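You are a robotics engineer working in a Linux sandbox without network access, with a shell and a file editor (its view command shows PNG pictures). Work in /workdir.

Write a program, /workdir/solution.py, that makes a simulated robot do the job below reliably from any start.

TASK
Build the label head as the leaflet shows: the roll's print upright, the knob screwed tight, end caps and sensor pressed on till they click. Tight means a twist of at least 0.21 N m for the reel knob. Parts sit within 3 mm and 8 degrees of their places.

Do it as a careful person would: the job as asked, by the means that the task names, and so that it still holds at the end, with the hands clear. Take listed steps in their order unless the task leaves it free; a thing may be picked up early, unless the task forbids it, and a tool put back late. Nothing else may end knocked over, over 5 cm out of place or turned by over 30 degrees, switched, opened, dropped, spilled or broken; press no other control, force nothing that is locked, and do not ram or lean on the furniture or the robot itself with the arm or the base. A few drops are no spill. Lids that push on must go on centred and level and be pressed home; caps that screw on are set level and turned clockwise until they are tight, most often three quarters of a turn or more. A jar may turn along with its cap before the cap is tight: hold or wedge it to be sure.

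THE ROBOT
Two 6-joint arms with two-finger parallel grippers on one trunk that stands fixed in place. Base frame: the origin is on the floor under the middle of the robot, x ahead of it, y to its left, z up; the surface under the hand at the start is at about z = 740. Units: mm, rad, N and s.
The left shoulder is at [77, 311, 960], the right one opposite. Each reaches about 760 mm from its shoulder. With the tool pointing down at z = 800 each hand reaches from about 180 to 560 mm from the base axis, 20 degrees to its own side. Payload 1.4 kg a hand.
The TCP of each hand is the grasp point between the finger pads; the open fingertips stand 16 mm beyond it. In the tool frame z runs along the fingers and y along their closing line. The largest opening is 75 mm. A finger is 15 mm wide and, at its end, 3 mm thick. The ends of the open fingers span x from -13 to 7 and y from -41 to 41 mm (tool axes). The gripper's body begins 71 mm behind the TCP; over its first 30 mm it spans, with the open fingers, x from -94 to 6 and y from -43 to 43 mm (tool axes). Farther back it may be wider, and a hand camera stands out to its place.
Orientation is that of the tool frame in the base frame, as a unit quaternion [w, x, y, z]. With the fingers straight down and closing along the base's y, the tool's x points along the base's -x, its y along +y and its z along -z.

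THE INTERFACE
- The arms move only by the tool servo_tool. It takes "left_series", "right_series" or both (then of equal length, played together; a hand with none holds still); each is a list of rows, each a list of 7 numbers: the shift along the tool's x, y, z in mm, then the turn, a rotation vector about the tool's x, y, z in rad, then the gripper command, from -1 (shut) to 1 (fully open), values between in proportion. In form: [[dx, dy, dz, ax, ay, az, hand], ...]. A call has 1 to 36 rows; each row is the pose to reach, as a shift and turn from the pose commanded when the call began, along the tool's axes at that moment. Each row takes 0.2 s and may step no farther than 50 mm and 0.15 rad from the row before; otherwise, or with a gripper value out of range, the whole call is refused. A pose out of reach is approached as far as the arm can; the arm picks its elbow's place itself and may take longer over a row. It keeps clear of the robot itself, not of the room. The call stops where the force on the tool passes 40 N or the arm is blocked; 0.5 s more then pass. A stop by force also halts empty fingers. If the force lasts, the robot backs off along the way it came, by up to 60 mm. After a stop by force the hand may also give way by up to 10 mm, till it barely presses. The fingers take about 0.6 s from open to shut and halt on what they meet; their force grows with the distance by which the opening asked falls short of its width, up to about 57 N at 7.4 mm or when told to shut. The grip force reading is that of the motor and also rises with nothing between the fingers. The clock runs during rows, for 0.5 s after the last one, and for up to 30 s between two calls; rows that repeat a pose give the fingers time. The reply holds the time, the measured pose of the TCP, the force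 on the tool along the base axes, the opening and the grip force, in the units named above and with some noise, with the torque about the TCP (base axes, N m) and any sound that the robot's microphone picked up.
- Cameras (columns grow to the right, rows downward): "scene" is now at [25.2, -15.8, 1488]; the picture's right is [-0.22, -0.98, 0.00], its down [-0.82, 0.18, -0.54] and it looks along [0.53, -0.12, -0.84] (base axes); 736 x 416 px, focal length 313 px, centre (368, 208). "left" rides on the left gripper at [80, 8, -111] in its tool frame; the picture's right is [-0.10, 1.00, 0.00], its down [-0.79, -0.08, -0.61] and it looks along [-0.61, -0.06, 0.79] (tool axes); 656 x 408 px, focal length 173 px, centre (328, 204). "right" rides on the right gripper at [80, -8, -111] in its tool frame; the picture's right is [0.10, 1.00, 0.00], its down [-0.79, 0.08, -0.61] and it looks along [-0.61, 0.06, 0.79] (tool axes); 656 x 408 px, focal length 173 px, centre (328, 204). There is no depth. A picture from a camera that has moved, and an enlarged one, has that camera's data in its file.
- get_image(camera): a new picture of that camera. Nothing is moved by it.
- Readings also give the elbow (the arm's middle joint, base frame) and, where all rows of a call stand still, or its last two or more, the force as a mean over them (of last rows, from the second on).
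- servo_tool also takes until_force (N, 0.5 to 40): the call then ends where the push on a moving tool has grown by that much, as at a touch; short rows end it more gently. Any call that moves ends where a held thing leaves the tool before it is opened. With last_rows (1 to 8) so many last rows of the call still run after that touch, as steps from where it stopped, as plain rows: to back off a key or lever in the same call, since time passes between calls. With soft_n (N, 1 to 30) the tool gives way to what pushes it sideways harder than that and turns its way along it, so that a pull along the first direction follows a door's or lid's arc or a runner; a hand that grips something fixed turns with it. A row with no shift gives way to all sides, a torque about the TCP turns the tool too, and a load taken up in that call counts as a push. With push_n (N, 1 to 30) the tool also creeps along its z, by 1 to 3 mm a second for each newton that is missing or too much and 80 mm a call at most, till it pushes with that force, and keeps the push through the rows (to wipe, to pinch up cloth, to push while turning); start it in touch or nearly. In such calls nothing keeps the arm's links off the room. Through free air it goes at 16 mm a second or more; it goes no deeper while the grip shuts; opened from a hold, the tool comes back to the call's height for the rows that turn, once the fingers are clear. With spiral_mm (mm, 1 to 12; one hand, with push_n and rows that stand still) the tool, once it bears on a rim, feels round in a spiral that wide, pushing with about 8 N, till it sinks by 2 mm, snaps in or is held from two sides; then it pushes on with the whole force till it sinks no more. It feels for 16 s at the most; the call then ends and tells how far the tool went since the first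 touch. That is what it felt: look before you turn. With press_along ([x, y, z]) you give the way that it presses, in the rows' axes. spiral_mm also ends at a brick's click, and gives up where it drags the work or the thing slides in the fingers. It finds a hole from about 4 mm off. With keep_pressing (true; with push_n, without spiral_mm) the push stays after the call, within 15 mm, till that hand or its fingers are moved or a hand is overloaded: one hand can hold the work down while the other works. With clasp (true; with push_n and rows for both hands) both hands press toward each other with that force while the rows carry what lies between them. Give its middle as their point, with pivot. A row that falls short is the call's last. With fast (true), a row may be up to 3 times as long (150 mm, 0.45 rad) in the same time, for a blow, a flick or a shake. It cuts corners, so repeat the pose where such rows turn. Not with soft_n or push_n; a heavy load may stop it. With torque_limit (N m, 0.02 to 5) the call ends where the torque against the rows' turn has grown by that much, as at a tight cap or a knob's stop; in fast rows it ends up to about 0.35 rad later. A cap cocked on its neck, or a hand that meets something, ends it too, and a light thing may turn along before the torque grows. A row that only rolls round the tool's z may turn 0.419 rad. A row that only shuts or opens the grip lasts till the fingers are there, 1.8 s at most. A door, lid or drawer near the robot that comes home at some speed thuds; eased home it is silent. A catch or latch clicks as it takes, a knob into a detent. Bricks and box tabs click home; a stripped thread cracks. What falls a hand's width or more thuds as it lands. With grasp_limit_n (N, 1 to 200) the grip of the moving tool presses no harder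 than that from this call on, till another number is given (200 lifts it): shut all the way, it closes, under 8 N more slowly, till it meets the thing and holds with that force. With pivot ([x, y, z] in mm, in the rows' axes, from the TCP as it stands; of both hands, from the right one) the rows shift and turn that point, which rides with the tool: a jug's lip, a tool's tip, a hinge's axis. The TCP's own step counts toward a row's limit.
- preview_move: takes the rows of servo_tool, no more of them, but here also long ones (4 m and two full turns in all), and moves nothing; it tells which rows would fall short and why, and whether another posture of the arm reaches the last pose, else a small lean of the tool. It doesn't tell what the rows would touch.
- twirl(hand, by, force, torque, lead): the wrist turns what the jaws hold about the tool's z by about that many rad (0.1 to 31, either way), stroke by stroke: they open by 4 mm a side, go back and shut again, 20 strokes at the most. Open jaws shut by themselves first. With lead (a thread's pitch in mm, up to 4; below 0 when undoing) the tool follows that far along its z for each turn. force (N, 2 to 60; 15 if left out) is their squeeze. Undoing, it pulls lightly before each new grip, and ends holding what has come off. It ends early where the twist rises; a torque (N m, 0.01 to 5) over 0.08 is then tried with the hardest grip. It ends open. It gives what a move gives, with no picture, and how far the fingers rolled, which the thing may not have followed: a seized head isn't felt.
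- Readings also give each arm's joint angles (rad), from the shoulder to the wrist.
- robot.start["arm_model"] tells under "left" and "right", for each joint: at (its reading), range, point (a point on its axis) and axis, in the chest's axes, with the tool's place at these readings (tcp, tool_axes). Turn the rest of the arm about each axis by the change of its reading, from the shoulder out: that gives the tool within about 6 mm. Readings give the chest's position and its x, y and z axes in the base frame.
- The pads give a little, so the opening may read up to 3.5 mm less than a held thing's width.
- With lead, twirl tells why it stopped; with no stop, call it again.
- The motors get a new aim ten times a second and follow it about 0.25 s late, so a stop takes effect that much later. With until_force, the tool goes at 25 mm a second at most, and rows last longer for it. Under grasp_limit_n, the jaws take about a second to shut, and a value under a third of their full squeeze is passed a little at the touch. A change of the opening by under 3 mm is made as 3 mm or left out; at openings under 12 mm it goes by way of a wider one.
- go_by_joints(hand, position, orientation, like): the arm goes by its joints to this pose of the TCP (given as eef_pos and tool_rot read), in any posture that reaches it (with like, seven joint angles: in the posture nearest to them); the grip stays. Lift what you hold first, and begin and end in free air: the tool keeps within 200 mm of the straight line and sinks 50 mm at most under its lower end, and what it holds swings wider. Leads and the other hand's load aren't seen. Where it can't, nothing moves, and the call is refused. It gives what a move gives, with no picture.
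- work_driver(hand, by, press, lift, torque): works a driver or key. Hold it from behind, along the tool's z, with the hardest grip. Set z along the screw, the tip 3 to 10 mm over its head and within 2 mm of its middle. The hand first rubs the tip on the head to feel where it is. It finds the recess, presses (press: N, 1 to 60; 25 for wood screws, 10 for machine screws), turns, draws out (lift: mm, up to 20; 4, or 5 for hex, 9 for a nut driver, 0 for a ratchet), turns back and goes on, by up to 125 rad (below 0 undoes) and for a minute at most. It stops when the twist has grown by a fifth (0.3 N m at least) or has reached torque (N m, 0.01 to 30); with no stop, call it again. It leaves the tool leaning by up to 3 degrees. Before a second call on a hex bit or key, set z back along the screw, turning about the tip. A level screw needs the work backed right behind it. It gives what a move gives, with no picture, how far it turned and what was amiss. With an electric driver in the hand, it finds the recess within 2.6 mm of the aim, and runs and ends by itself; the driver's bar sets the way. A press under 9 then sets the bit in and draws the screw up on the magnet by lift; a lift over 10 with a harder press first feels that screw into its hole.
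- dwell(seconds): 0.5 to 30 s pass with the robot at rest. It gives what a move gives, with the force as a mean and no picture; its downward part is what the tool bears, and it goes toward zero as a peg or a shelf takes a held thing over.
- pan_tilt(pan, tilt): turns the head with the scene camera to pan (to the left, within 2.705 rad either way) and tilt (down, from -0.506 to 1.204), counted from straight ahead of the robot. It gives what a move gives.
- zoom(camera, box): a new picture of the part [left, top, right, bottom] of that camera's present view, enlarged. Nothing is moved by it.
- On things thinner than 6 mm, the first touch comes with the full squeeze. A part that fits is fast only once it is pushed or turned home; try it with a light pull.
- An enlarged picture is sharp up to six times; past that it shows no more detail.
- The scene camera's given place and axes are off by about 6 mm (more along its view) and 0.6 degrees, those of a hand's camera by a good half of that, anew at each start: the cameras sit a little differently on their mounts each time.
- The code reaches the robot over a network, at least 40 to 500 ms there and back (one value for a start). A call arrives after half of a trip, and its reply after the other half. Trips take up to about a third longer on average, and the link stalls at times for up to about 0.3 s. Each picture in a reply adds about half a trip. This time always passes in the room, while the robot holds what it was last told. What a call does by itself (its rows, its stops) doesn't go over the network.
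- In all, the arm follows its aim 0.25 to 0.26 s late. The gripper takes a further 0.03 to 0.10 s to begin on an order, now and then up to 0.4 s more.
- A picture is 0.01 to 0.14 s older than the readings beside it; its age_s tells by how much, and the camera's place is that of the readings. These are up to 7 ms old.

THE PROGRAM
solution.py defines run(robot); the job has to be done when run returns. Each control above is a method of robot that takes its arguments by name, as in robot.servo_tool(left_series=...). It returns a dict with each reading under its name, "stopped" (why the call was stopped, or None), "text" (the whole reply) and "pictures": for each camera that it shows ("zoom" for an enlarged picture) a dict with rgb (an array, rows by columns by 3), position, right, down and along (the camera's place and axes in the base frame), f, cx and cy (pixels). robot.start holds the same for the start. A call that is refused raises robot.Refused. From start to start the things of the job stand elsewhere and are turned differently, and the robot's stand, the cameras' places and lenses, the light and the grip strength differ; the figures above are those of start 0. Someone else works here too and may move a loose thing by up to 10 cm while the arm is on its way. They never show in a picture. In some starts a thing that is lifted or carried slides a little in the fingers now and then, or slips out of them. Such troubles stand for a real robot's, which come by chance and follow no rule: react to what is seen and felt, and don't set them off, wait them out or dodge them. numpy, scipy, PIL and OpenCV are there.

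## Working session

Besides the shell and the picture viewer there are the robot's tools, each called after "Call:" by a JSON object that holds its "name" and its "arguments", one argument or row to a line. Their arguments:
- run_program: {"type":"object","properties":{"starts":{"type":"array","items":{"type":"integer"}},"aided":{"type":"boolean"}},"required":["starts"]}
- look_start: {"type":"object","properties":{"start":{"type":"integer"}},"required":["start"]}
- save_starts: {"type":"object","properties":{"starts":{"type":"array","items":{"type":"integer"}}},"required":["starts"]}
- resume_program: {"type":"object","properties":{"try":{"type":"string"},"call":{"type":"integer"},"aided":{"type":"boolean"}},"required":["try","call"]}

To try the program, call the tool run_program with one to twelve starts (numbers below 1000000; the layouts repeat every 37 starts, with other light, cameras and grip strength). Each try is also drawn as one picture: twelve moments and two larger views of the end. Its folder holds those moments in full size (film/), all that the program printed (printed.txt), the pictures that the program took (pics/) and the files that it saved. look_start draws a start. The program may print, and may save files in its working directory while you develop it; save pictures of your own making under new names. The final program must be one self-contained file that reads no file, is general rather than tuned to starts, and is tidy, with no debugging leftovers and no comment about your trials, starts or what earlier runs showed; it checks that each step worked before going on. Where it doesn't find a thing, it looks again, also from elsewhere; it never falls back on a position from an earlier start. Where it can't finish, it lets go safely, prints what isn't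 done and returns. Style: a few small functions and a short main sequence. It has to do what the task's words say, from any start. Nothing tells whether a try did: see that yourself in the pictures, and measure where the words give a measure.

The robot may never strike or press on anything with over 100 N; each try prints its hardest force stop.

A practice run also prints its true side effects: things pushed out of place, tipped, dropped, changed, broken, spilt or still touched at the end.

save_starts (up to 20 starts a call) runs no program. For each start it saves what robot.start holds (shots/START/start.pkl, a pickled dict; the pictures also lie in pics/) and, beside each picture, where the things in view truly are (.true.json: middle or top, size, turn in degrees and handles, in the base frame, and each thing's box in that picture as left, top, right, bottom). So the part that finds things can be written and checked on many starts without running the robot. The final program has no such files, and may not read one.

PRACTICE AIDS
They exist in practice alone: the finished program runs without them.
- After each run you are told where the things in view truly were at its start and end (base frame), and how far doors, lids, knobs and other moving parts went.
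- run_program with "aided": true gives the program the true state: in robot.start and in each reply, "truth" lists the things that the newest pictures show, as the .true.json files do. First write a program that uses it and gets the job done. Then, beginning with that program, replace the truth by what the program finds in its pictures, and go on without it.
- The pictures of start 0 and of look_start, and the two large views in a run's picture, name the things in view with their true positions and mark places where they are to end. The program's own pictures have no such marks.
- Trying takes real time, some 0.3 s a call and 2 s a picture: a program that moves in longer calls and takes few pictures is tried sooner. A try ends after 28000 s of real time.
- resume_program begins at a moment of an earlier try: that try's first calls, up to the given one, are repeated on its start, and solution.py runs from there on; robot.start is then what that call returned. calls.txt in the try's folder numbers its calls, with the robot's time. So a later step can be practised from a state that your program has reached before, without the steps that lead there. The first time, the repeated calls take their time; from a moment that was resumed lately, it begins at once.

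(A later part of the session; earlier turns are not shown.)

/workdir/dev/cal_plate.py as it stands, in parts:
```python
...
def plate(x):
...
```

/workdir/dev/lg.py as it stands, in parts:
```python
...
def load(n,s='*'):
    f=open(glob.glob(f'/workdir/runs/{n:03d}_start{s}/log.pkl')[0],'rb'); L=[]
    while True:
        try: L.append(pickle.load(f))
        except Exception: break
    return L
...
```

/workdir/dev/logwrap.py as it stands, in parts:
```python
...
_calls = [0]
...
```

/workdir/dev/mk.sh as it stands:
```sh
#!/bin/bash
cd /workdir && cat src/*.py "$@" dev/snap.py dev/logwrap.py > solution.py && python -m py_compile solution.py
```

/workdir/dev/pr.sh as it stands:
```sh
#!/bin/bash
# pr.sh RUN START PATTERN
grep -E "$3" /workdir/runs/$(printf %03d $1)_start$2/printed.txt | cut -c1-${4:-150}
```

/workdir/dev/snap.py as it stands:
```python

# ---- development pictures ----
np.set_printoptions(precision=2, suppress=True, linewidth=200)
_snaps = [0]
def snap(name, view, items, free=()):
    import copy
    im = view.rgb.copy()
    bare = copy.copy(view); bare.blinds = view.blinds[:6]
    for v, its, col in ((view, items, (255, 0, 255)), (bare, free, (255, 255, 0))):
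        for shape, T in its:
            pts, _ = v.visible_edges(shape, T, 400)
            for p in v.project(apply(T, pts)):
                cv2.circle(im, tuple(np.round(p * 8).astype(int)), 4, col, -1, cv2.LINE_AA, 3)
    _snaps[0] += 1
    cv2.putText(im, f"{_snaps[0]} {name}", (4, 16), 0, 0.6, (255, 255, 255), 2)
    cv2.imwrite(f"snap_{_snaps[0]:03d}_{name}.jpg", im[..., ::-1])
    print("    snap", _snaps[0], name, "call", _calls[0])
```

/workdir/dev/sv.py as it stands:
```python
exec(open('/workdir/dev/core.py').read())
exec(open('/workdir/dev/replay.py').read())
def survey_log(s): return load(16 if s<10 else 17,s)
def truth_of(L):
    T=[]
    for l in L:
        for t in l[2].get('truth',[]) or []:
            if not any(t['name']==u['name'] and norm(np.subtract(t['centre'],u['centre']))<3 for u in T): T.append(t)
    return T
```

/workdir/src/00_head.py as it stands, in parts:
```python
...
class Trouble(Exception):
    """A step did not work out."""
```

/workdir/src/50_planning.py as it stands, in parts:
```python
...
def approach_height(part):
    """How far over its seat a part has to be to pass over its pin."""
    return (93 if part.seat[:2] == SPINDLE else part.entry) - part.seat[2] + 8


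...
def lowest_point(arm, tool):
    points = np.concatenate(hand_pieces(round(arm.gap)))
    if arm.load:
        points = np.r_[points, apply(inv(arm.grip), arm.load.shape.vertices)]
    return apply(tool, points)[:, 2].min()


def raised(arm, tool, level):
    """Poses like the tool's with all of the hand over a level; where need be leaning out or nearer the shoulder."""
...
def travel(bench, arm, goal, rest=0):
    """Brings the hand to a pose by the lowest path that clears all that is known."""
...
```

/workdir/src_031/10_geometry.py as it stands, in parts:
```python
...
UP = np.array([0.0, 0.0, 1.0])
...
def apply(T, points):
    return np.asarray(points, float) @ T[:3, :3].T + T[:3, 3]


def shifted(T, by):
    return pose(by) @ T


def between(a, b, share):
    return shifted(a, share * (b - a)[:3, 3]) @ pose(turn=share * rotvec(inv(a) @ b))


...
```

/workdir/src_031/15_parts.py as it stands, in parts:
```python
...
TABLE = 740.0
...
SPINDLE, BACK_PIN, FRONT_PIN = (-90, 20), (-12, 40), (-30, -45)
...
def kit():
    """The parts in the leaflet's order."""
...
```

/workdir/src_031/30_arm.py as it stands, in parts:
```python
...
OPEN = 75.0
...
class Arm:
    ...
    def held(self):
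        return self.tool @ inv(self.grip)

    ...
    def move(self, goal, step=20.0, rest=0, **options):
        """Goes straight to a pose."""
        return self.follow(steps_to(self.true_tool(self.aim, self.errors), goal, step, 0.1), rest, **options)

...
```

```bash
cd /workdir && cat > dev/x_drop2.py <<'E'

_insert, _put_down, _persist = insert, put_down, persist
_rng = [None]
DROP = {p.name for p in kit()}
def _drop(bench, arm, target):
    """Lets the part fall somewhere along the way, as a slip would."""
    part = arm.load
    if _rng[0] is None: _rng[0] = np.random.default_rng(int(abs(bench.plate[1, 3]) * 100))
    DROP.discard(part.name)
    rng = _rng[0]
    end = shifted(target @ arm.grip, UP * approach_height(part))
    share = rng.uniform(0.35, 0.95)
    goal = between(arm.tool, end, share)
    goal = shifted(goal, UP * max(0, TABLE + 100 - lowest_point(arm, goal)))
    goal = next(raised(arm, goal, TABLE + 100), goal)
    travel(bench, arm, goal)
    spot = arm.held[:3, 3]
    arm.load = None
    arm.opening = min(OPEN, arm.span + 14)
    arm.move(shifted(goal, np.r_[rng.uniform(-20, 20, 2), 0]), 12, rest=4)
    print("DROPPED", part.name, spot.round(), "on plate", apply(inv(bench.plate), spot).round(), "call", _calls[0])
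    part.astray = True
    raise Trouble("dropped for practice")
def insert(bench, arm, target):
    return (_drop if arm.load.name in DROP and not arm.load.started else _insert)(bench, arm, target)
def persist(bench, step, thing):
    try:
        _persist(bench, step, thing)
    except Trouble as t:
        print("GAVE UP", t)
        thing.at = None
        if thing.name in ("reel hub", "label roll", "reel disc"):
            bench.parts[:] = [p if p.seat[:2] != SPINDLE or p.done else p for p in bench.parts]
E
dev/mk.sh dev/x_drop2.py
```

```text
(no output)
```

Call:
{"name": "run_program", "arguments": {
  "starts": [42,46],
  "aided": true
}}

```text
start 42: the program crashed; ended at 4808 s after 1827 calls; force stops 0; side effects: none; picture: runs/033_start42/film.png
truly, at the start (base frame, mm): label head plate middle [417.0, -19.0, 786.0], turned -89.0 degrees; reel hub middle [483.0, 379.0, 762.0], turned -174.0 degrees; narrow label roll middle [261.0, -8.0, 760.0], turned 75.0 degrees; reel disc middle [270.0, 162.0, 747.0], turned 81.0 degrees; guide roller middle [432.0, 214.0, 761.0], turned 12.0 degrees; guide roller middle [265.0, 84.0, 761.0], turned -113.0 degrees; drive roller middle [532.0, -304.0, 761.0], turned 162.0 degrees; card core middle [347.0, -205.0, 761.0], turned 166.0 degrees; peel block middle [540.0, -14.0, 761.0], turned -14.0 degrees; reel knob middle [297.0, 287.0, 748.0], turned -120.0 degrees; end cap middle [309.0, -125.0, 747.0], turned -59.0 degrees; end cap middle [368.0, -432.0, 747.0], turned 39.0 degrees; gap sensor middle [466.0, -262.0, 749.0], turned -2.0 degrees; label head leaflet middle [757.0, -37.0, 873.0], turned -71.0 degrees
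truly, at the end (base frame, mm): label head plate middle [424.0, -17.0, 786.0], turned -92.0 degrees; reel hub middle [447.0, 72.0, 781.0], turned -141.0 degrees; narrow label roll middle [447.0, 72.0, 782.0], turned -141.0 degrees; reel disc middle [448.0, 72.0, 811.0], turned 67.0 degrees; guide roller middle [435.0, 218.0, 761.0], turned 15.0 degrees; guide roller middle [265.0, 84.0, 761.0], turned -113.0 degrees; drive roller middle [532.0, -304.0, 761.0], turned 162.0 degrees; card core middle [347.0, -205.0, 761.0], turned 166.0 degrees; peel block middle [540.0, -14.0, 761.0], turned -14.0 degrees; reel knob middle [447.0, 72.0, 827.0], turned 168.0 degrees; end cap middle [309.0, -125.0, 747.0], turned -59.0 degrees; end cap middle [368.0, -432.0, 747.0], turned 39.0 degrees; gap sensor middle [466.0, -262.0, 749.0], turned -2.0 degrees
............................................................................................................................................................................................................................................................................................................................................................................................................................................................................................................................................................................................................................................................................................................................................................................................................................................................................................................................................................................................................................................................................................................................................................................................................................................................................................................................................................................................................................................................
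Traceback (most recent call last):
  File "solution.py", line 1733, in run
    _run(_Log(robot))
    ~~~~^^^^^^^^^^^^^
  File "solution.py", line 1647, in run
    persist(bench, advance, part)
    ~~~~~~~^^^^^^^^^^^^^^^^^^^^^^
  File "solution.py", line 1680, in persist
    _persist(bench, step, thing)
    ~~~~~~~~^^^^^^^^^^^^^^^^^^^^
  File "solution.py", line 1625, in persist
    look_over(bench)
    ~~~~~~~~~^^^^^^^
  File "solution.py", line 1574, in look_over
    whole = bench.find_plate()
  File "solution.py", line 811, in find_plate
    self.move_plate(seen)
    ~~~~~~~~~~~~~~~^^^^^^
  File "solution.py", line 791, in move_plate
    part.at = plate @ inv(self.plate) @ part.at
              ~~~~~~~~~~~~~~~~~~~~~~~~^~~~~~~~~
ValueError: matmul: Input operand 1 does not have enough dimensions (has 0, gufunc core with signature (n?,k),(k,m?)->(n?,m?) requires 1)

start 46: the program ran to its end; ended at 2067 s after 1188 calls; force stops 0; side effects: none; picture: runs/033_start46/film.png
truly, at the start (base frame, mm): label head plate middle [430.0, 0.0, 786.0], turned -90.0 degrees; reel hub middle [239.0, 229.0, 762.0], turned -61.0 degrees; narrow label roll middle [514.0, 344.0, 760.0], turned 61.0 degrees; reel disc middle [586.0, 94.0, 747.0], turned -7.0 degrees; guide roller middle [297.0, 102.0, 761.0], turned 111.0 degrees; guide roller middle [484.0, 256.0, 761.0], turned 53.0 degrees; drive roller middle [341.0, -391.0, 761.0], turned 163.0 degrees; card core middle [314.0, -270.0, 761.0], turned 27.0 degrees; peel block middle [283.0, -325.0, 761.0], turned -20.0 degrees; reel knob middle [336.0, 301.0, 748.0], turned 94.0 degrees; end cap middle [629.0, -19.0, 747.0], turned 104.0 degrees; end cap middle [374.0, -476.0, 747.0], turned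 83.0 degrees; gap sensor middle [410.0, -213.0, 749.0], turned -29.0 degrees
truly, at the end (base frame, mm): label head plate middle [430.0, 0.0, 786.0], turned -90.0 degrees; reel hub middle [449.0, 91.0, 781.0], turned -92.0 degrees; narrow label roll middle [449.0, 91.0, 782.0], turned 142.0 degrees; reel disc middle [450.0, 90.0, 811.0], turned -92.0 degrees; guide roller middle [469.0, 13.0, 780.0], turned 61.0 degrees; guide roller middle [384.0, 30.0, 780.0], turned 125.0 degrees; drive roller middle [455.0, -45.0, 780.0], turned -90.0 degrees; card core middle [466.0, -105.0, 780.0], turned -41.0 degrees; peel block middle [385.0, -99.0, 777.0], turned 91.0 degrees; reel knob middle [450.0, 90.0, 827.0], turned -16.0 degrees; end cap middle [385.0, 30.0, 808.0], turned -26.0 degrees; end cap middle [470.0, 12.0, 808.0], turned -6.0 degrees; gap sensor middle [413.0, 405.0, 757.0], turned 39.0 degrees
.................................................................................................................................................................................................................................................................................................................................................................................................................................................................................................................................................................................................................................................................................................................................................................................................................................................................................................................................................................................................................................................................................................................................................................................................................................................................................................................................................................................................................................................................................................................................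..................................................................................................................................................................................................................................................................................................................................................................................................................................................................................................................................................................................................................................................................................................................................................................................................................................................................................................................................................................................................................................................................
```

```bash
cd /workdir; dev/pr.sh 33 42 "plan|Another|DROPPED|GAVE|seated" 130 | head -90; echo; dev/pr.sh 33 46 "Another|DROPPED|GAVE|seated" 110 | uniq -c
```

```text
  plan reel hub left tilt 0 0 h 24 cost 0.0 0.0 from [482. 384. 740.] to [434.  76. 759.]
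DROPPED reel hub [440. 124. 835.] on plate [-138.   27.   95.] call 75
Another try (reel hub): dropped for practice.
  plan reel hub left tilt 16 -6 h 24 cost 1.4 0.0 from [437. 131. 758.] to [434.  76. 759.]
  seated reel hub [ 0.62 -0.03  1.26] [-0.24 -0.36  0.01] 0.88
    snap 19 seated call 113
  plan label roll left tilt 0 0 h 20 cost 0.0 0.0 from [260.  -2. 740.] to [433.  78. 762.]
DROPPED label roll [402.  61. 840.] on plate [-74. -12. 100.] call 123
Another try (label roll): dropped for practice.
  plan label roll left tilt 12 12 h 20 cost 2.8 36.8 from [385.  71. 785.] to [410. 383. 769.]
  plan label roll left tilt -48 42 h 20 cost 22.8 0.0 from [410. 382. 769.] to [434.  76. 762.]
Another try (label roll): it slipped out of the fingers.
  plan label roll left tilt 0 0 h 20 cost 0.0 0.0 from [388. 450. 740.] to [434.  76. 762.]
  seated label roll [-0.73 -0.71  0.81] [-0.37  0.09 -0.03] 0.83
    snap 40 seated call 194
  plan reel disc left tilt 0 0 h 10 cost 0.4 0.0 from [268. 167. 740.] to [434.  76. 803.]
DROPPED reel disc [336. 131. 840.] on plate [-147.  -77.  100.] call 204
Another try (reel disc): dropped for practice.
  plan reel disc left tilt 18 0 h 10 cost 3.1 0.0 from [338. 139. 751.] to [434.  76. 803.]
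  seated reel disc [-0.4  -0.85  2.16] [ 0.  -0.2 -0. ] 0.85
    snap 58 seated call 240
  plan reel knob left tilt 0 0 h 9 cost 8.6 0.0 from [296. 292. 740.] to [434.  77. 818.]
DROPPED reel knob [417. 104. 840.] on plate [-117.    4.  100.] call 251
Another try (reel knob): dropped for practice.
  plan reel knob left tilt 0 0 h 9 cost 9.7 0.0 from [405. 211. 740.] to [434.  76. 818.]
Another try (reel knob): it does not come tight.
  plan reel knob left tilt 0 0 h 9 cost 17.1 0.0 from [435.  76. 817.] to [435.  76. 818.]
Another try (reel knob): it does not come tight.
  plan reel knob left tilt 0 0 h 9 cost 17.6 0.0 from [436.  77. 819.] to [436.  77. 818.]
Another try (reel knob): it does not come tight.
  plan reel knob left tilt 0 0 h 9 cost 17.6 0.0 from [437.  77. 818.] to [437.  77. 818.]
Another try (reel knob): it does not come tight.
  plan reel knob left tilt 0 0 h 9 cost 17.6 0.0 from [438.  77. 819.] to [438.  77. 818.]
Another try (reel knob): it does not come tight.
  plan reel knob left tilt -6 -6 h 9 cost 17.3 0.0 from [440.  77. 819.] to [440.  77. 818.]
Another try (reel knob): it does not come tight.
  plan reel knob left tilt -6 -6 h 9 cost 17.3 0.0 from [441.  77. 819.] to [441.  77. 818.]
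Another try (reel knob): it does not come tight.
  plan reel knob left tilt -6 -6 h 9 cost 17.3 0.0 from [441.  77. 819.] to [441.  77. 818.]
Another try (reel knob): it does not come tight.
  plan reel knob left tilt 0 0 h 9 cost 17.6 0.0 from [443.  77. 818.] to [443.  77. 818.]
Another try (reel knob): it does not come tight.
  plan reel knob left tilt 0 0 h 9 cost 17.6 0.0 from [443.  77. 817.] to [443.  77. 818.]
Another try (reel knob): it does not come tight.
  plan reel knob left tilt 0 0 h 9 cost 17.6 0.0 from [444.  77. 818.] to [444.  77. 818.]
Another try (reel knob): it does not come tight.
  plan reel knob left tilt -1 -1 h 9 cost 17.6 0.0 from [445.  77. 818.] to [445.  77. 818.]
Another try (reel knob): it does not come tight.
  plan reel knob left tilt -1 -1 h 9 cost 17.1 0.0 from [446.  77. 818.] to [446.  77. 818.]
Another try (reel knob): it does not come tight.
GAVE UP too many tries (reel knob)
  plan back guide roller left tilt 12 12 h 18 cost 2.4 0.0 from [431. 219. 740.] to [463.  -0. 759.]
Another try (back guide roller): it slipped out of the fingers.

      1 DROPPED reel hub [390. 133. 840.] on plate [-128.  -42.  100.] call 67
      1 Another try (reel hub): dropped for practice.
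      1   seated reel hub [0.1  0.25 1.59] [ 0.25 -0.08 -0.02] 0.82
      1     snap 22 seated call 127
      1 DROPPED label roll [468. 173. 840.] on plate [-167.   37.  100.] call 138
      1 Another try (label roll): dropped for practice.
      1   seated label roll [ 0.69 -0.46 -0.59] [ 0.09  0.11 -0.  ] 0.87
      1     snap 41 seated call 193
      1 DROPPED reel disc [541. 100. 839.] on plate [-95. 110.  99.] call 203
      1 Another try (reel disc): dropped for practice.
      1   seated reel disc [ 0.05 -0.18  1.1 ] [ 0.21  0.41 -0.02] 0.76
      1     snap 60 seated call 257
      1 DROPPED reel knob [438. 123. 842.] on plate [-118.    6.  102.] call 267
      1 Another try (reel knob): dropped for practice.
      1   seated reel knob [-0.09 -0.15  0.24] [-0.17  0.02 -0.01] 0.96
      1     snap 81 seated call 425
      1 DROPPED back guide roller [451.  26. 840.] on plate [-21.  19. 100.] call 435
      1 Another try (back guide roller): dropped for practice.
      1   seated back guide roller [-0.21  0.47  1.07] [ 0.02 -0.26  0.01] 0.83
      1     snap 106 seated call 495
      1 DROPPED front guide roller [442. 158. 838.] on plate [-153.   12.   98.] call 506
      1 Another try (front guide roller): dropped for practice.
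      1   seated front guide roller [-0.48 -0.46 -0.19] [ 0.04  0.02 -0.  ] 0.76
      1     snap 128 seated call 554
      1 DROPPED back end cap [ 437. -154.  841.] on plate [158.   4. 101.] call 565
      1 Another try (back end cap): dropped for practice.
      1   seated back end cap [-0.04  0.42 -0.1 ] [ 0.15 -0.01  0.  ] 0.85
      1     snap 141 seated call 597
      1 DROPPED front end cap [408.  34. 843.] on plate [-28. -26. 103.] call 607
      1 Another try (front end cap): dropped for practice.
     12 Another try (front end cap): it is not to be seen.
      1   seated front end cap [0.07 0.13 0.58] [-0.04  0.09 -0.01] 0.8
      1     snap 158 seated call 864
      1 DROPPED card core [ 456. -118.  841.] on plate [122.  21. 101.] call 875
      1 Another try (card core): dropped for practice.
      1   seated card core [ 0.15  0.24 -0.14] [-0.12  0.32  0.03] 0.96
      1     snap 175 seated call 929
      1 DROPPED drive roller [ 429. -127.  839.] on plate [132.  -5.  99.] call 939
      1 Another try (drive roller): dropped for practice.
      1   seated drive roller [ 0.24 -0.18 -0.76] [ 0.28 -0.03  0.27] 0.93
      1     snap 188 seated call 969
      1 DROPPED peel block [ 322. -242.  839.] on plate [ 248. -115.   99.] call 979
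      1 Another try (peel block): dropped for practice.
      1   seated peel block [ 0.38 -0.53  0.35] [0.12 0.19 0.46] 0.99
      1     snap 201 seated call 1010
      1 DROPPED gap sensor [406. -58. 836.] on plate [ 63. -28.  96.] call 1044
      1 Another try (gap sensor): dropped for practice.
      4 Another try (gap sensor): it lies otherwise than it seemed.
      1 Another try (gap sensor): it is out of reach.
      2 Another try (gap sensor): it lies otherwise than it seemed.
      1 Another try (gap sensor): it is out of reach.
      1 Another try (gap sensor): it is no longer where it was.
      1 Another try (gap sensor): it lies otherwise than it seemed.
      1 Another try (gap sensor): it slid off.
      1 GAVE UP too many tries (gap sensor)
```

```bash
cd /workdir && awk '/DROPPED reel knob/{f=1} f' runs/033_start42/printed.txt | grep -v "settle\|travel\|bear" | head -110 | cut -c1-140
```

```text
DROPPED reel knob [417. 104. 840.] on plate [-117.    4.  100.] call 251
Another try (reel knob): dropped for practice.
  find plate [415.6 -13.9 740.1] 0.98
       0.9 0.56 [405. 211. 748.] 1.0 False
       0.8 0.81 [407. 212. 748.] -1.0 False
       0.58 0.67 [406. 212. 755.] 0.0 False
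       0.57 0.65 [407. 211. 755.] 0.0 False
       0.44 0.69 [413. 208. 755.] 0.0 False
       0.55 0.64 [405. 213. 755.] 0.0 False
       0.92 0.56 [406. 212. 745.] 1.0 True
       0.92 0.56 [406. 212. 745.] 1.0 True
       0.71 0.41 [405. 211. 749.] 0.91 True
       0.9 0.56 [404. 211. 749.] 1.0 True
       0.86 0.56 [403. 210. 751.] 1.0 True
       0.88 0.56 [404. 210. 750.] 1.0 True
  seek reel knob [402. 209. 760.] 0.74 [405. 211. 740.] 1.0
    snap 62 stray call 258
  plan reel knob left tilt 0 0 h 9 cost 9.7 0.0 from [405. 211. 740.] to [434.  76. 818.]
  loose reel knob [ 1.6  2.6 -6. ] 1.5 0.93
    snap 63 loose call 260
  loose reel knob [ 1.1  1.7 -1.1] 1.4 0.91
    snap 64 loose call 265
  grip 31.0 30.8
  held reel knob [ 0.56 -0.   -0.53] [0.06 1.17 0.  ] 0.3 0.91 0.9
    snap 65 held call 267
  held reel knob [ 1.01 -0.06 -1.69] [-0.72  1.06  0.01] 0.1 0.89 0.89
    snap 66 held call 271
  plate [-0.34 -0.57 -1.01] [ 0.05  0.03 -0.03] 0.92
    snap 67 wide call 271
  held reel knob [ 0.84  0.05 -1.46] [-0.64 -0.12  0.01] 0.0 0.88 0.87
    snap 68 held call 274
  plate [ 0.42  0.77 -1.16] [0.04 0.11 0.13] 0.94
    snap 69 wide call 274
  off (0, 0) [-0.93  0.11  1.95] [0.79 0.32 0.05] 0.96
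  range 160 -55
  stroke -55 1.3 [-0.41 -2.72 -2.97] 0.01 [ 1.3 -1.2  0.6] 30.8
  stroke -55 0.6 [-0.57 -0.8  -0.38] 0.05 [ 1.7 -0.4  0.7] 30.6
  stroke -55 0.0 [-2.12 -0.57 -0.34] 0.04 [-1.1  2.1  2.5] 30.3
  stroke -55 0.0 [-0.63 -0.71  0.46] 0.06 [ 1.8 -0.9 -0.2] 29.9
  stroke -55 0.0 [-3.12  0.28 -0.41] -0.01 [ 1.9 -1.1  0.1] 30.3
  stroke -55 0.0 [-1.27  0.04  0.09] 0.01 [ 1.3 -1.1  1.3] 30.8
  stroke -55 0.0 [-1.53  0.32  0.56] 0.02 [ 0.  -0.7  1.4] 30.8
  stroke -55 0.0 [-1.31 -0.12 -0.14] 0.01 [-0.5  0.7  1.8] 30.8
  stroke -55 0.0 [-2.1  -0.5  -0.44] 0.03 [-0.2 -0.2  1.1] 30.4
  stroke -55 0.0 [-2.99 -0.13  0.24] 0.01 [-0.9  1.8  1.1] 29.9
  stroke -55 0.0 [-1.81  0.47 -0.07] 0.05 [ 0.1 -1.1  1.5] 30.3
  stroke -55 0.0 [-0.13 -0.52 -0.41] 0.05 [-0.3  0.8  1.3] 30.6
  stroke -55 0.0 [-1.48  0.45  0.07] 0.04 [1.1 0.7 1.1] 30.8
  stroke -55 0.0 [-0.29  0.03  0.36] 0.03 [0.9 0.3 2.3] 30.8
  stroke -55 0.0 [-1.92 -0.36  0.54] 0.02 [-1.1 -0.1  1.3] 30.6
  stroke -55 0.0 [-0.77 -0.26  0.45] 0.02 [0.6 0.1 0.6] 30.1
  stroke -55 0.0 [-1.13  0.03 -0.38] 0.02 [0.7 0.6 0.9] 29.9
Another try (reel knob): it does not come tight.
  find plate [416.2 -13.8 739.9] 0.96
  plan reel knob left tilt 0 0 h 9 cost 17.1 0.0 from [435.  76. 817.] to [435.  76. 818.]
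  loose reel knob [ 0.9  0.1 -3.7] 1.7 0.95
    snap 70 loose call 388
  loose reel knob [ 0.2 -0.4  0. ] 1.8 0.95
    snap 71 loose call 391
  grip 31.0 29.9
  held reel knob [-0.26 -0.17  0.6 ] [-0.4  -0.06 -0.  ] 0.2 0.89 0.89
    snap 72 held call 393
  held reel knob [-0.21 -0.05  0.32] [-0.34 -0.11 -0.  ] 0.0 0.89 0.9
    snap 73 held call 395
  plate [0.31 0.24 0.38] [ 0.02 -0.16 -0.06] 0.92
    snap 74 wide call 395
  range 95 -125
  stroke -125 0.0 [ 0.98 -3.09 -5.82] 0.01 [ 2.6 -2.6  2.6] 29.9
  stroke -125 0.0 [-1.39 -1.32 -2.44] 0.02 [-1.1  0.7 -0.6] 30.8
  stroke -125 0.0 [-0.95 -0.86 -0.53] 0.06 [ 1.8 -2.6  0.2] 30.8
  stroke -125 0.0 [-1.36 -0.33 -0.59] 0.04 [ 2.1 -1.4  0.6] 30.1
  stroke -125 0.0 [-1.58 -0.27 -0.35] 0.04 [ 0.7 -0.3  1.7] 30.4
  stroke -125 0.0 [-1.32 -0.36  0.25] 0.03 [0.2 0.5 1.9] 30.8
  stroke -125 0.0 [-0.7  -0.44 -0.37] 0.02 [ 1.  -0.2  0.8] 30.4
  stroke -125 0.0 [ 0.05 -1.23  0.51] -0.04 [ 1.9 -0.5  1.1] 30.1
  stroke -125 0.0 [-1.28 -0.76  0.01] -0.01 [-0.4  0.7  1.8] 30.4
  stroke -125 0.0 [-1.09 -0.34  0.53] 0.03 [ 2.7 -1.5  0. ] 30.8
  stroke -125 0.0 [-1.12 -0.95 -1.24] 0.03 [-1.1  1.1  0.5] 30.6
  stroke -125 0.0 [-2.12 -0.38 -0.28] 0.02 [-0.3  0.5  0.2] 30.1
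  stroke -125 0.0 [-1.61  0.11  0.78] -0.02 [ 1.5 -0.5  2. ] 30.8
  stroke -125 0.0 [-1.09 -0.45 -0.27] -0.0 [ 2.3 -0.6  1.9] 30.8
  stroke -125 0.0 [-1.04 -0.26 -0.08] -0.0 [ 0.7 -0.8 -0.8] 30.3
  stroke -125 0.0 [-1.71  0.59  3.15] -0.03 [-1.3  1.4  2.7] 30.1
  stroke -125 0.0 [-0.66 -1.08 -0.96] 0.03 [-0.5  1.5  0.1] 30.8
Another try (reel knob): it does not come tight.
  find plate [416.8 -13.5 740.2] 0.96
  plan reel knob left tilt 0 0 h 9 cost 17.6 0.0 from [436.  77. 819.] to [436.  77. 818.]
  loose reel knob [ 0.3  0.4 -5.3] 2.7 0.97
    snap 75 loose call 506
  loose reel knob [ 1.   1.9 -0.9] 3.1 0.96
    snap 76 loose call 511
  grip 31.0 30.4
  held reel knob [ 0.23 -0.25 -2.15] [0.17 0.29 0.01] 1.0 0.86 0.88
    snap 77 held call 513
  held reel knob [ 0.9   0.05 -1.45] [0.19 0.46 0.  ] 0.0 0.88 0.88
    snap 78 held call 515
  plate [ 0.27  2.02 -0.29] [-0.1  -0.04  0.02] 0.89
    snap 79 wide call 515
  range 25 -195
  stroke -195 0.0 [ 2.05 -2.41 -5.3 ] 0.04 [-0.2 -0.8  2.2] 30.4
  stroke -195 0.0 [ 2.56 -1.91 -1.45] -0.02 [ 1.  -1.6  0.4] 30.4
  stroke -195 0.0 [-0.1  -0.98 -0.75] 0.04 [-0.8 -0.2  3.5] 30.8
  stroke -195 0.0 [ 0.28 -0.49 -0.17] 0.04 [ 0.5 -0.9  1.1] 30.6
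  stroke -195 0.0 [ 0.97 -0.97  0.29] 0.04 [ 0.4 -1.6  1.4] 30.4
  stroke -195 0.0 [ 1.39 -1.71 -0.11] 0.01 [-0.6  0.1  1. ] 30.8
  stroke -195 0.0 [ 0.47 -0.74  0.3 ] 0.07 [ 0.1 -0.5  2. ] 30.6
  stroke -195 0.0 [ 0.39 -0.46  0.98] 0.04 [-0.2 -1.2  2.1] 30.3
  stroke -195 0.0 [-0.25 -1.03 -0.05] -0.01 [-1.2  0.4  0.5] 30.8
  stroke -195 0.0 [ 2.52 -1.64  0.4 ] 0.01 [-1.1  0.2  1.4] 30.6
  stroke -195 0.0 [ 1.25 -1.61  0.73] 0.04 [ 1.7 -1.3  1.2] 30.1
```

```bash
cd /workdir && cat dev/sn2.py; python dev/sn2.py 33:42:62 33:42:63 33:42:64 33:42:65 33:46:63 33:46:64
```

```text
import sys,glob,cv2
sys.path.insert(0,'/workdir/dev')
from lg import *
ims=[]
for a in sys.argv[1:]:
    r,s,k=a.split(':'); ims.append(cv2.imread(glob.glob(f'/workdir/runs/{int(r):03d}_start{s}/snap_{int(k):03d}_*')[0])[...,::-1])
sheet(ims,3 if len(ims)>4 else 2,'a',0.75 if len(ims)>4 else 1)
```

View /workdir/pics/a.png

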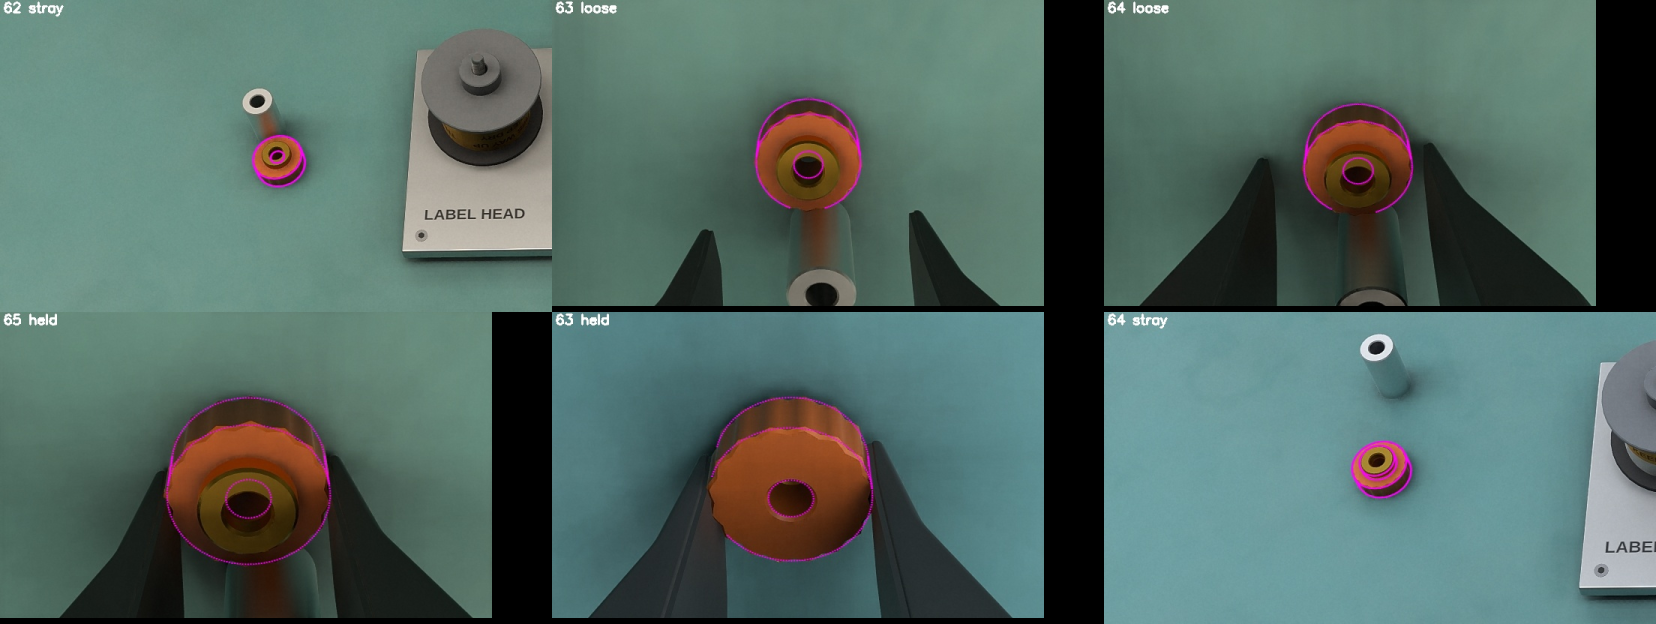

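```bash
cd /workdir && awk '/DROPPED gap sensor/{f=1} f' runs/033_start46/printed.txt | grep -v "settle\|travel\|bear\|^       \|find plate" | cut -c1-130 | awk '/^    snap/{printf " #%s",$2; next}{printf "\n%s",$0}' | head -70; echo; awk '/DROPPED front end cap/{f=1} /DROPPED card/{f=0} f' runs/033_start46/printed.txt | grep -v "settle\|travel\|bear\|^       \|find plate" | cut -c1-130 | awk '/^    snap/{printf " #%s",$2; next}{printf "\n%s",$0}' | uniq -c | head -40
```

```text
DROPPED gap sensor [406. -58. 836.] on plate [ 63. -28.  96.] call 1044
Another try (gap sensor): dropped for practice.
  seek gap sensor [428. -33. 760.] 0.54 [418. -27. 753.] 1.0 #209
  plan gap sensor right tilt 12 6 h 22 cost 38.6 0.0 from [418. -27. 753.] to [389. -25. 756.]
  loose gap sensor [ -1.7   4.9 -12. ] 3.6 0.79 #210
Another try (gap sensor): it lies otherwise than it seemed.
    STOPPED None  as far as the arm can: row 4 (row 4: joint 4 at its end (1 is at the shoulder); short by 12.0 mm and 0.0 rad) | 
  plan gap sensor left tilt 26 36 h 36 cost 52.3 0.0 from [416. -21. 741.] to [389. -25. 756.]
  loose gap sensor [ 4.  -2.7 11.2] 3.9 0.76 #211
Another try (gap sensor): it lies otherwise than it seemed.
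  plan gap sensor right tilt -6 -12 h 36 cost 28.9 0.0 from [422. -25. 752.] to [389. -25. 756.]
  loose gap sensor [ -1.1  -0.  -11.1] 1.3 0.67 #212
Another try (gap sensor): it lies otherwise than it seemed.
  plan gap sensor right tilt 23 30 h 36 cost 45.5 0.0 from [420. -24. 741.] to [389. -25. 756.]
  loose gap sensor [ 8.5 -8.5 -0.5] 1.4 0.88 #213
Another try (gap sensor): it lies otherwise than it seemed.
Another try (gap sensor): it is out of reach.
  seek gap sensor [427. -33. 760.] 0.53 [415. -28. 757.] 1.0 #214
  plan gap sensor left tilt -5 -18 h 22 cost 20.1 15.3 from [415. -28. 757.] to [428. 244. 740.]
  loose gap sensor [  4.9  -1.2 -11.5] 1.6 0.65 #215
Another try (gap sensor): it lies otherwise than it seemed.
  plan gap sensor left tilt 36 42 h 36 cost 77.9 0.0 from [421. -29. 745.] to [389. -25. 756.]
  loose gap sensor [ 8.  -7.  -2.2] 3.9 0.8 #216
Another try (gap sensor): it lies otherwise than it seemed.
Another try (gap sensor): it is out of reach.
  seek gap sensor [428. -33. 760.] 0.51 [415. -27. 758.] 1.0 #217
  plan gap sensor left tilt -6 -18 h 22 cost 31.6 15.3 from [415. -27. 758.] to [428. 244. 740.]
  loose gap sensor [ 7.6 -1.  -4. ] 3.7 0.66 #218
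  loose gap sensor [-1.5 -0.2 -7.1] 6.0 0.6 #219
  grip 17.6 17.2
  held gap sensor [ 2.38 -1.42 -1.67] [-0.57  3.25  0.63] 2.1 0.47 0.47 #220
  held gap sensor [1.28 0.3  0.53] [ 0.54 -0.71 -0.62] 1.3 0.65 0.66 #221
  down [ 0.37 -0.4  -3.49] [-0.1 -0.8 -0.5]
  plan gap sensor left tilt 6 6 h 22 cost 1.3 0.0 from [429. 243. 740.] to [389. -25. 756.]
  loose gap sensor [ 1.7  0.4 -2.8] 0.7 0.53 #222
Another try (gap sensor): it is no longer where it was.
  seek gap sensor [446. 250. 760.] 0.62 [435. 243. 740.] 1.0 #223
  plan gap sensor left tilt 6 6 h 22 cost 4.7 0.0 from [435. 243. 740.] to [389. -25. 756.]
  loose gap sensor [ -7.2  -1.6 -13.3] 2.6 0.73 #224
Another try (gap sensor): it lies otherwise than it seemed.
  plan gap sensor left tilt 24 24 h 22 cost 7.4 0.0 from [427. 243. 726.] to [389. -25. 756.]
  loose gap sensor [-0.2  0.   0.7] 3.6 0.73 #225
  loose gap sensor [-0.6  0.6 -0.9] 0.3 0.77 #226
  grip 17.6 17.0
  held gap sensor [-0.32 -1.28  0.73] [0.51 0.25 0.09] 1.2 0.64 0.69 #227
  held gap sensor [-0.29  0.05  0.6 ] [-0.25  0.7   0.31] 0.1 0.69 0.68 #228
  plate [ 0.64 -1.11  2.02] [-0.25  0.43 -0.18] 0.9 #229
  held gap sensor [-0.06  0.05  0.1 ] [-0.19  0.03  0.13] 0.1 0.67 0.66 #230
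  plate [-0.06 -1.21  1.49] [-0.33  0.12  0.22] 0.9 #231
  off (0, 0) [-0.26  0.28  1.29] [-0.11 -0.04 -0.3 ] 1.28
Another try (gap sensor): it slid off.
GAVE UP too many tries (gap sensor)
  held gap sensor [ 0.   -0.09 -0.06] [ 0.27  0.19 -0.01] 0.1 0.67 0.67 #232
  down [ 0.84 -0.19 -4.32] [-0.7  0.3  0. ]
cpu 255.535442956
..................................................................................................................................
      1 
      1 DROPPED front end cap [408.  34. 843.] on plate [-28. -26. 103.] call 607
      1 Another try (front end cap): dropped for practice.
     12 Another try (front end cap): it is not to be seen.
      1   seek front end cap [410.  37. 760.] 0.78 [407.  34. 756.] 1.0 #145
      1   plan front end cap left tilt 12 12 h 8 cost 56.2 0.0 from [407.  34. 756.] to [388.  35. 801.]
      2   loose front end cap hidden
      1   grip 18.0 16.5
      1   held front end cap [ 0.19 -0.08 -0.32] [-0.04  0.38  0.01] 0.1 0.17 0.12 #146
      1   held front end cap [-1.32 -1.21 -0.67] [ 0.69  0.31 -0.16] 1.9 0.78 0.78 #147
      1   plate [-1.   -3.14  0.82] [-0.32  0.04 -0.19] 0.9 #148
      1   held front end cap [-0.03 -0.    0.03] [ 0.13 -0.08 -0.03] 0.0 0.79 0.8 #149
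      1   plate [ 0.07 -0.13  0.79] [-0.36  0.05  0.  ] 0.88 #150
      1   off (0, 0) [ 1.59 -0.15 -1.23] [-0.11  0.04  0.05] 1.25
      1   held front end cap [-0.1  -0.04  0.17] [ 0.11  0.05 -0.03] 0.0 0.76 0.75 #151
      1   plate [0.51 0.48 0.9 ] [-0.28  0.04  0.14] 0.9 #152
      1   off (0, 0) [ 1.9  -0.53 -0.2 ] [-0.19 -0.02 -0.67] 1.25
      1   held front end cap [-0.07 -0.02  0.14] [ 0.09  0.09 -0.02] 0.0 0.75 0.75 #153
      1   plate [-0.28 -0.32  0.58] [-0.26  0.13 -0.06] 0.91 #154
      1   off (1.5, 0) [2.48 0.44 2.78] [-0.06 -0.38  0.16] 1.24
      1   held front end cap [-0.1  -0.02  0.14] [ 0.  -0.1 -0. ] 0.0 0.75 0.75 #155
      1   plate [0.75 1.12 1.01] [-0.17  0.09  0.17] 0.91 #156
      1   off (-1.5, 0) [ 2.94 -1.63 -1.34] [-0.17  0.06 -0.32] 1.25
      1     HEARD snap
      1   plate [0.04 0.02 0.93] [-0.25  0.06 -0.04] 0.91 #157
      1   seated front end cap [0.07 0.13 0.58] [-0.04  0.09 -0.01] 0.8 #158
      1   plan card core right tilt 0 0 h 20 cost 0.0 0.0 from [ 321. -267.  740.] to [ 471. -102.  759.]
      1   loose card core [-2.4  1.  -0.4] 0.8 0.9 #159
      1   loose card core [ 0.2 -0.6  0.3] 0.0 0.96 #160
      1   grip 32.9 32.2
      1   held card core [0.09 0.49 0.02] [0.16 0.07 0.  ] 0.5 0.96 0.95 #161
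```

```bash
cd /workdir && python dev/sn2.py 33:46:209 33:46:210 33:46:213 33:46:223 33:46:225 33:46:228 33:46:145 33:46:146 33:46:148
```

```text
(no output)
```

View /workdir/pics/a.png

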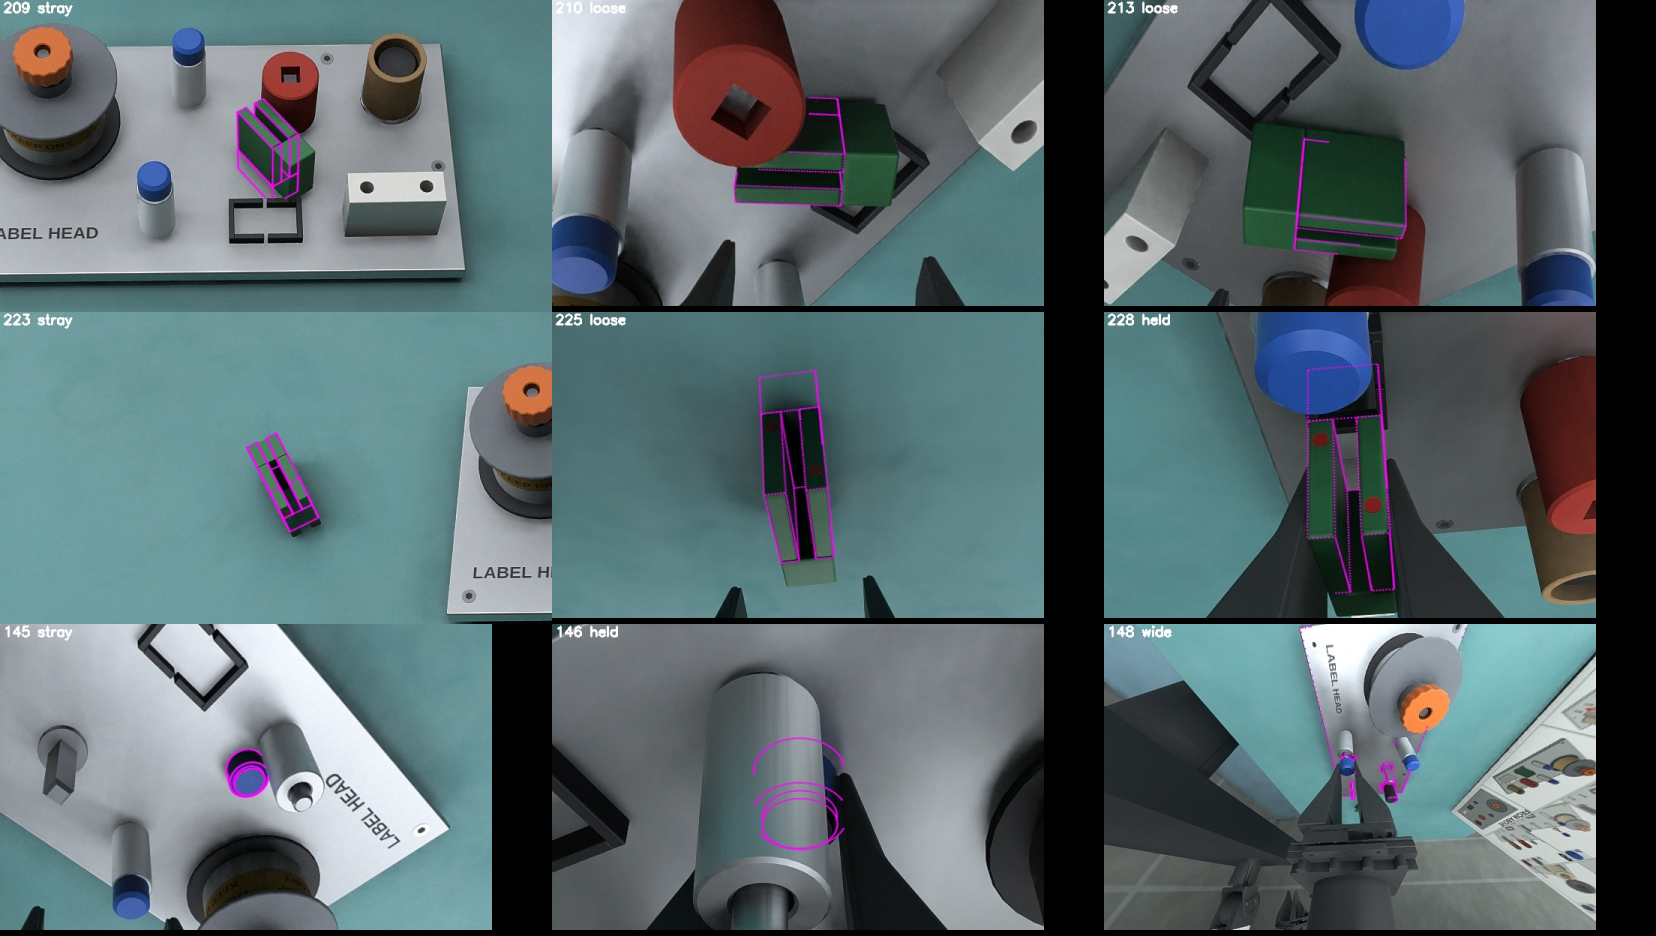

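```bash
cd /workdir && cat dev/replay.py dev/lg.py | head -70; cat dev/t15.py | head -40
```

```text
class Fake:
    """Ideal robot for a dry run of the motion code; serves pictures from a list."""
    class Refused(Exception): pass
    def __init__(s,start,pictures): s.start=start; s.o=dict(start); s.pics=list(pictures); s.t=0
    def servo_tool(s,**kw):
        for h in ('left','right'):
            rows=kw.get(h+'_series')
            if rows:
                a=np.array([[0]*7]+rows); d=np.diff(a,axis=0); assert len(rows)<=36 and norm(d[:,:3],axis=1).max()<=50 and norm(d[:,3:6],axis=1).max()<=.15,(d.round(2))
                T=toolpose(s.o,h)@pose(rows[-1][:3],rows[-1][3:6]); q=Rotation.from_matrix(T[:3,:3]).as_quat(); s.o[h+'_eef_pos']=T[:3,3]; s.o[h+'_tool_rot']=[q[3],*q[:3]]; s.t+=.2*len(rows)+.5
        return s.o
    def pan_tilt(s,**kw): return s.o
    def get_image(s,camera): return {'pictures':{camera:s.pics.pop(0)}}
    def zoom(s,camera,box): return {'pictures':{'zoom':s.pics.pop(0)}}
import pickle,glob,numpy as np,cv2
np.set_printoptions(precision=2,suppress=True,linewidth=200)
def load(n,s='*'):
    f=open(glob.glob(f'/workdir/runs/{n:03d}_start{s}/log.pkl')[0],'rb'); L=[]
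    while True:
        try: L.append(pickle.load(f))
        except Exception: break
    return L
def pics(L): return [(i,k,p) for i,l in enumerate(L) for k,p in l[2].get('pictures',{}).items()]
def sheet(ims,cols,name,scale=1):
    H=max(m.shape[0] for m in ims);W=max(m.shape[1] for m in ims)
    rows=-(-len(ims)//cols);S=np.zeros((rows*H,cols*W,3),np.uint8)
    for i,m in enumerate(ims): S[i//cols*H:i//cols*H+m.shape[0],i%cols*W:i%cols*W+m.shape[1]]=m
    if scale!=1: S=cv2.resize(S,None,fx=scale,fy=scale,interpolation=cv2.INTER_AREA)
    cv2.imwrite('/workdir/pics/'+name+'.png',S[...,::-1])
def plot(rows,name='a',W=1300,H=150):
    ims=[]
    for title,series in rows:
        im=np.full((H,W,3),255,np.uint8); lo=min(np.nanmin(s) for s in series); hi=max(np.nanmax(s) for s in series)+1e-9
        for s,c in zip(series,[(0,0,0),(255,0,0),(0,0,255),(0,160,0),(200,120,0)]):
            p=np.c_[50+np.arange(len(s))*(W-60)/max(1,len(s)-1),H-8-(np.array(s)-lo)/(hi-lo)*(H-16)].astype(np.int32)
            cv2.polylines(im,[p],False,c,1,cv2.LINE_AA)
            for q in p: cv2.circle(im,tuple(q),1,c,-1)
        cv2.putText(im,f'{hi:.1f}',(0,12),0,.4,(0,0,0));cv2.putText(im,f'{lo:.1f}',(0,H-4),0,.4,(0,0,0));cv2.putText(im,title,(0,H//2),0,.4,(0,0,200)); im[-1]=128
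        ims.append(im)
    sheet(ims,1,name)
exec(open('/workdir/dev/sv.py').read())
import time,io,contextlib
def snap(*a): pass
START=pickle.load(open('/workdir/shots/0/start.pkl','rb'))
def mk(v):
    rgb,f,c,cam,bl=v
    w=View(dict(rgb=rgb,f=f,cx=c[0]+.5,cy=c[1]+.5,position=cam[:3,3],right=cam[:3,0],down=cam[:3,1],along=cam[:3,2])); w.blinds=list(bl); return w
class Eye:
    def __init__(s,views): s.v=views
    def look(s,around=None,radius=None):
        if around is None: return mk(s.v[0])
        if radius>100: return mk(s.v[1])
        for k in (2,1,0):
            w=mk(s.v[k])
            if w.inside(w.project(around),70) or k==0: return w
ims=[]
for f in sys.argv[1:]:
    d=pickle.load(open(f'/workdir/runs/{f}.pkl','rb'))
    b=Bench(Fake(START,[])); b.plate,b.leaflet=d['plate'],d['leaflet']
    for p,(at,done) in zip(b.parts,d['state']): p.at,p.done=at,done
    part=b.parts[d['part']]; part.astray=True; part.at=None
    b.missing=lambda: [part]
    e=Eye(d['views']); t0=time.time(); b.seek(e,e.look()); print(f,part.name,None if part.at is None else (part.middle.round(),part.at[:3,2]),round(time.time()-t0))
    if part.at is not None:
        v=e.look(part.middle,75); im=overlay(v,[(part.shape,part.at)]); c=np.clip(v.project(part.middle).astype(int),(150,130),v.size-(150,130)); ims.append(im[c[1]-130:c[1]+130,c[0]-150:c[0]+150])
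sheet(ims,4,'a')
```

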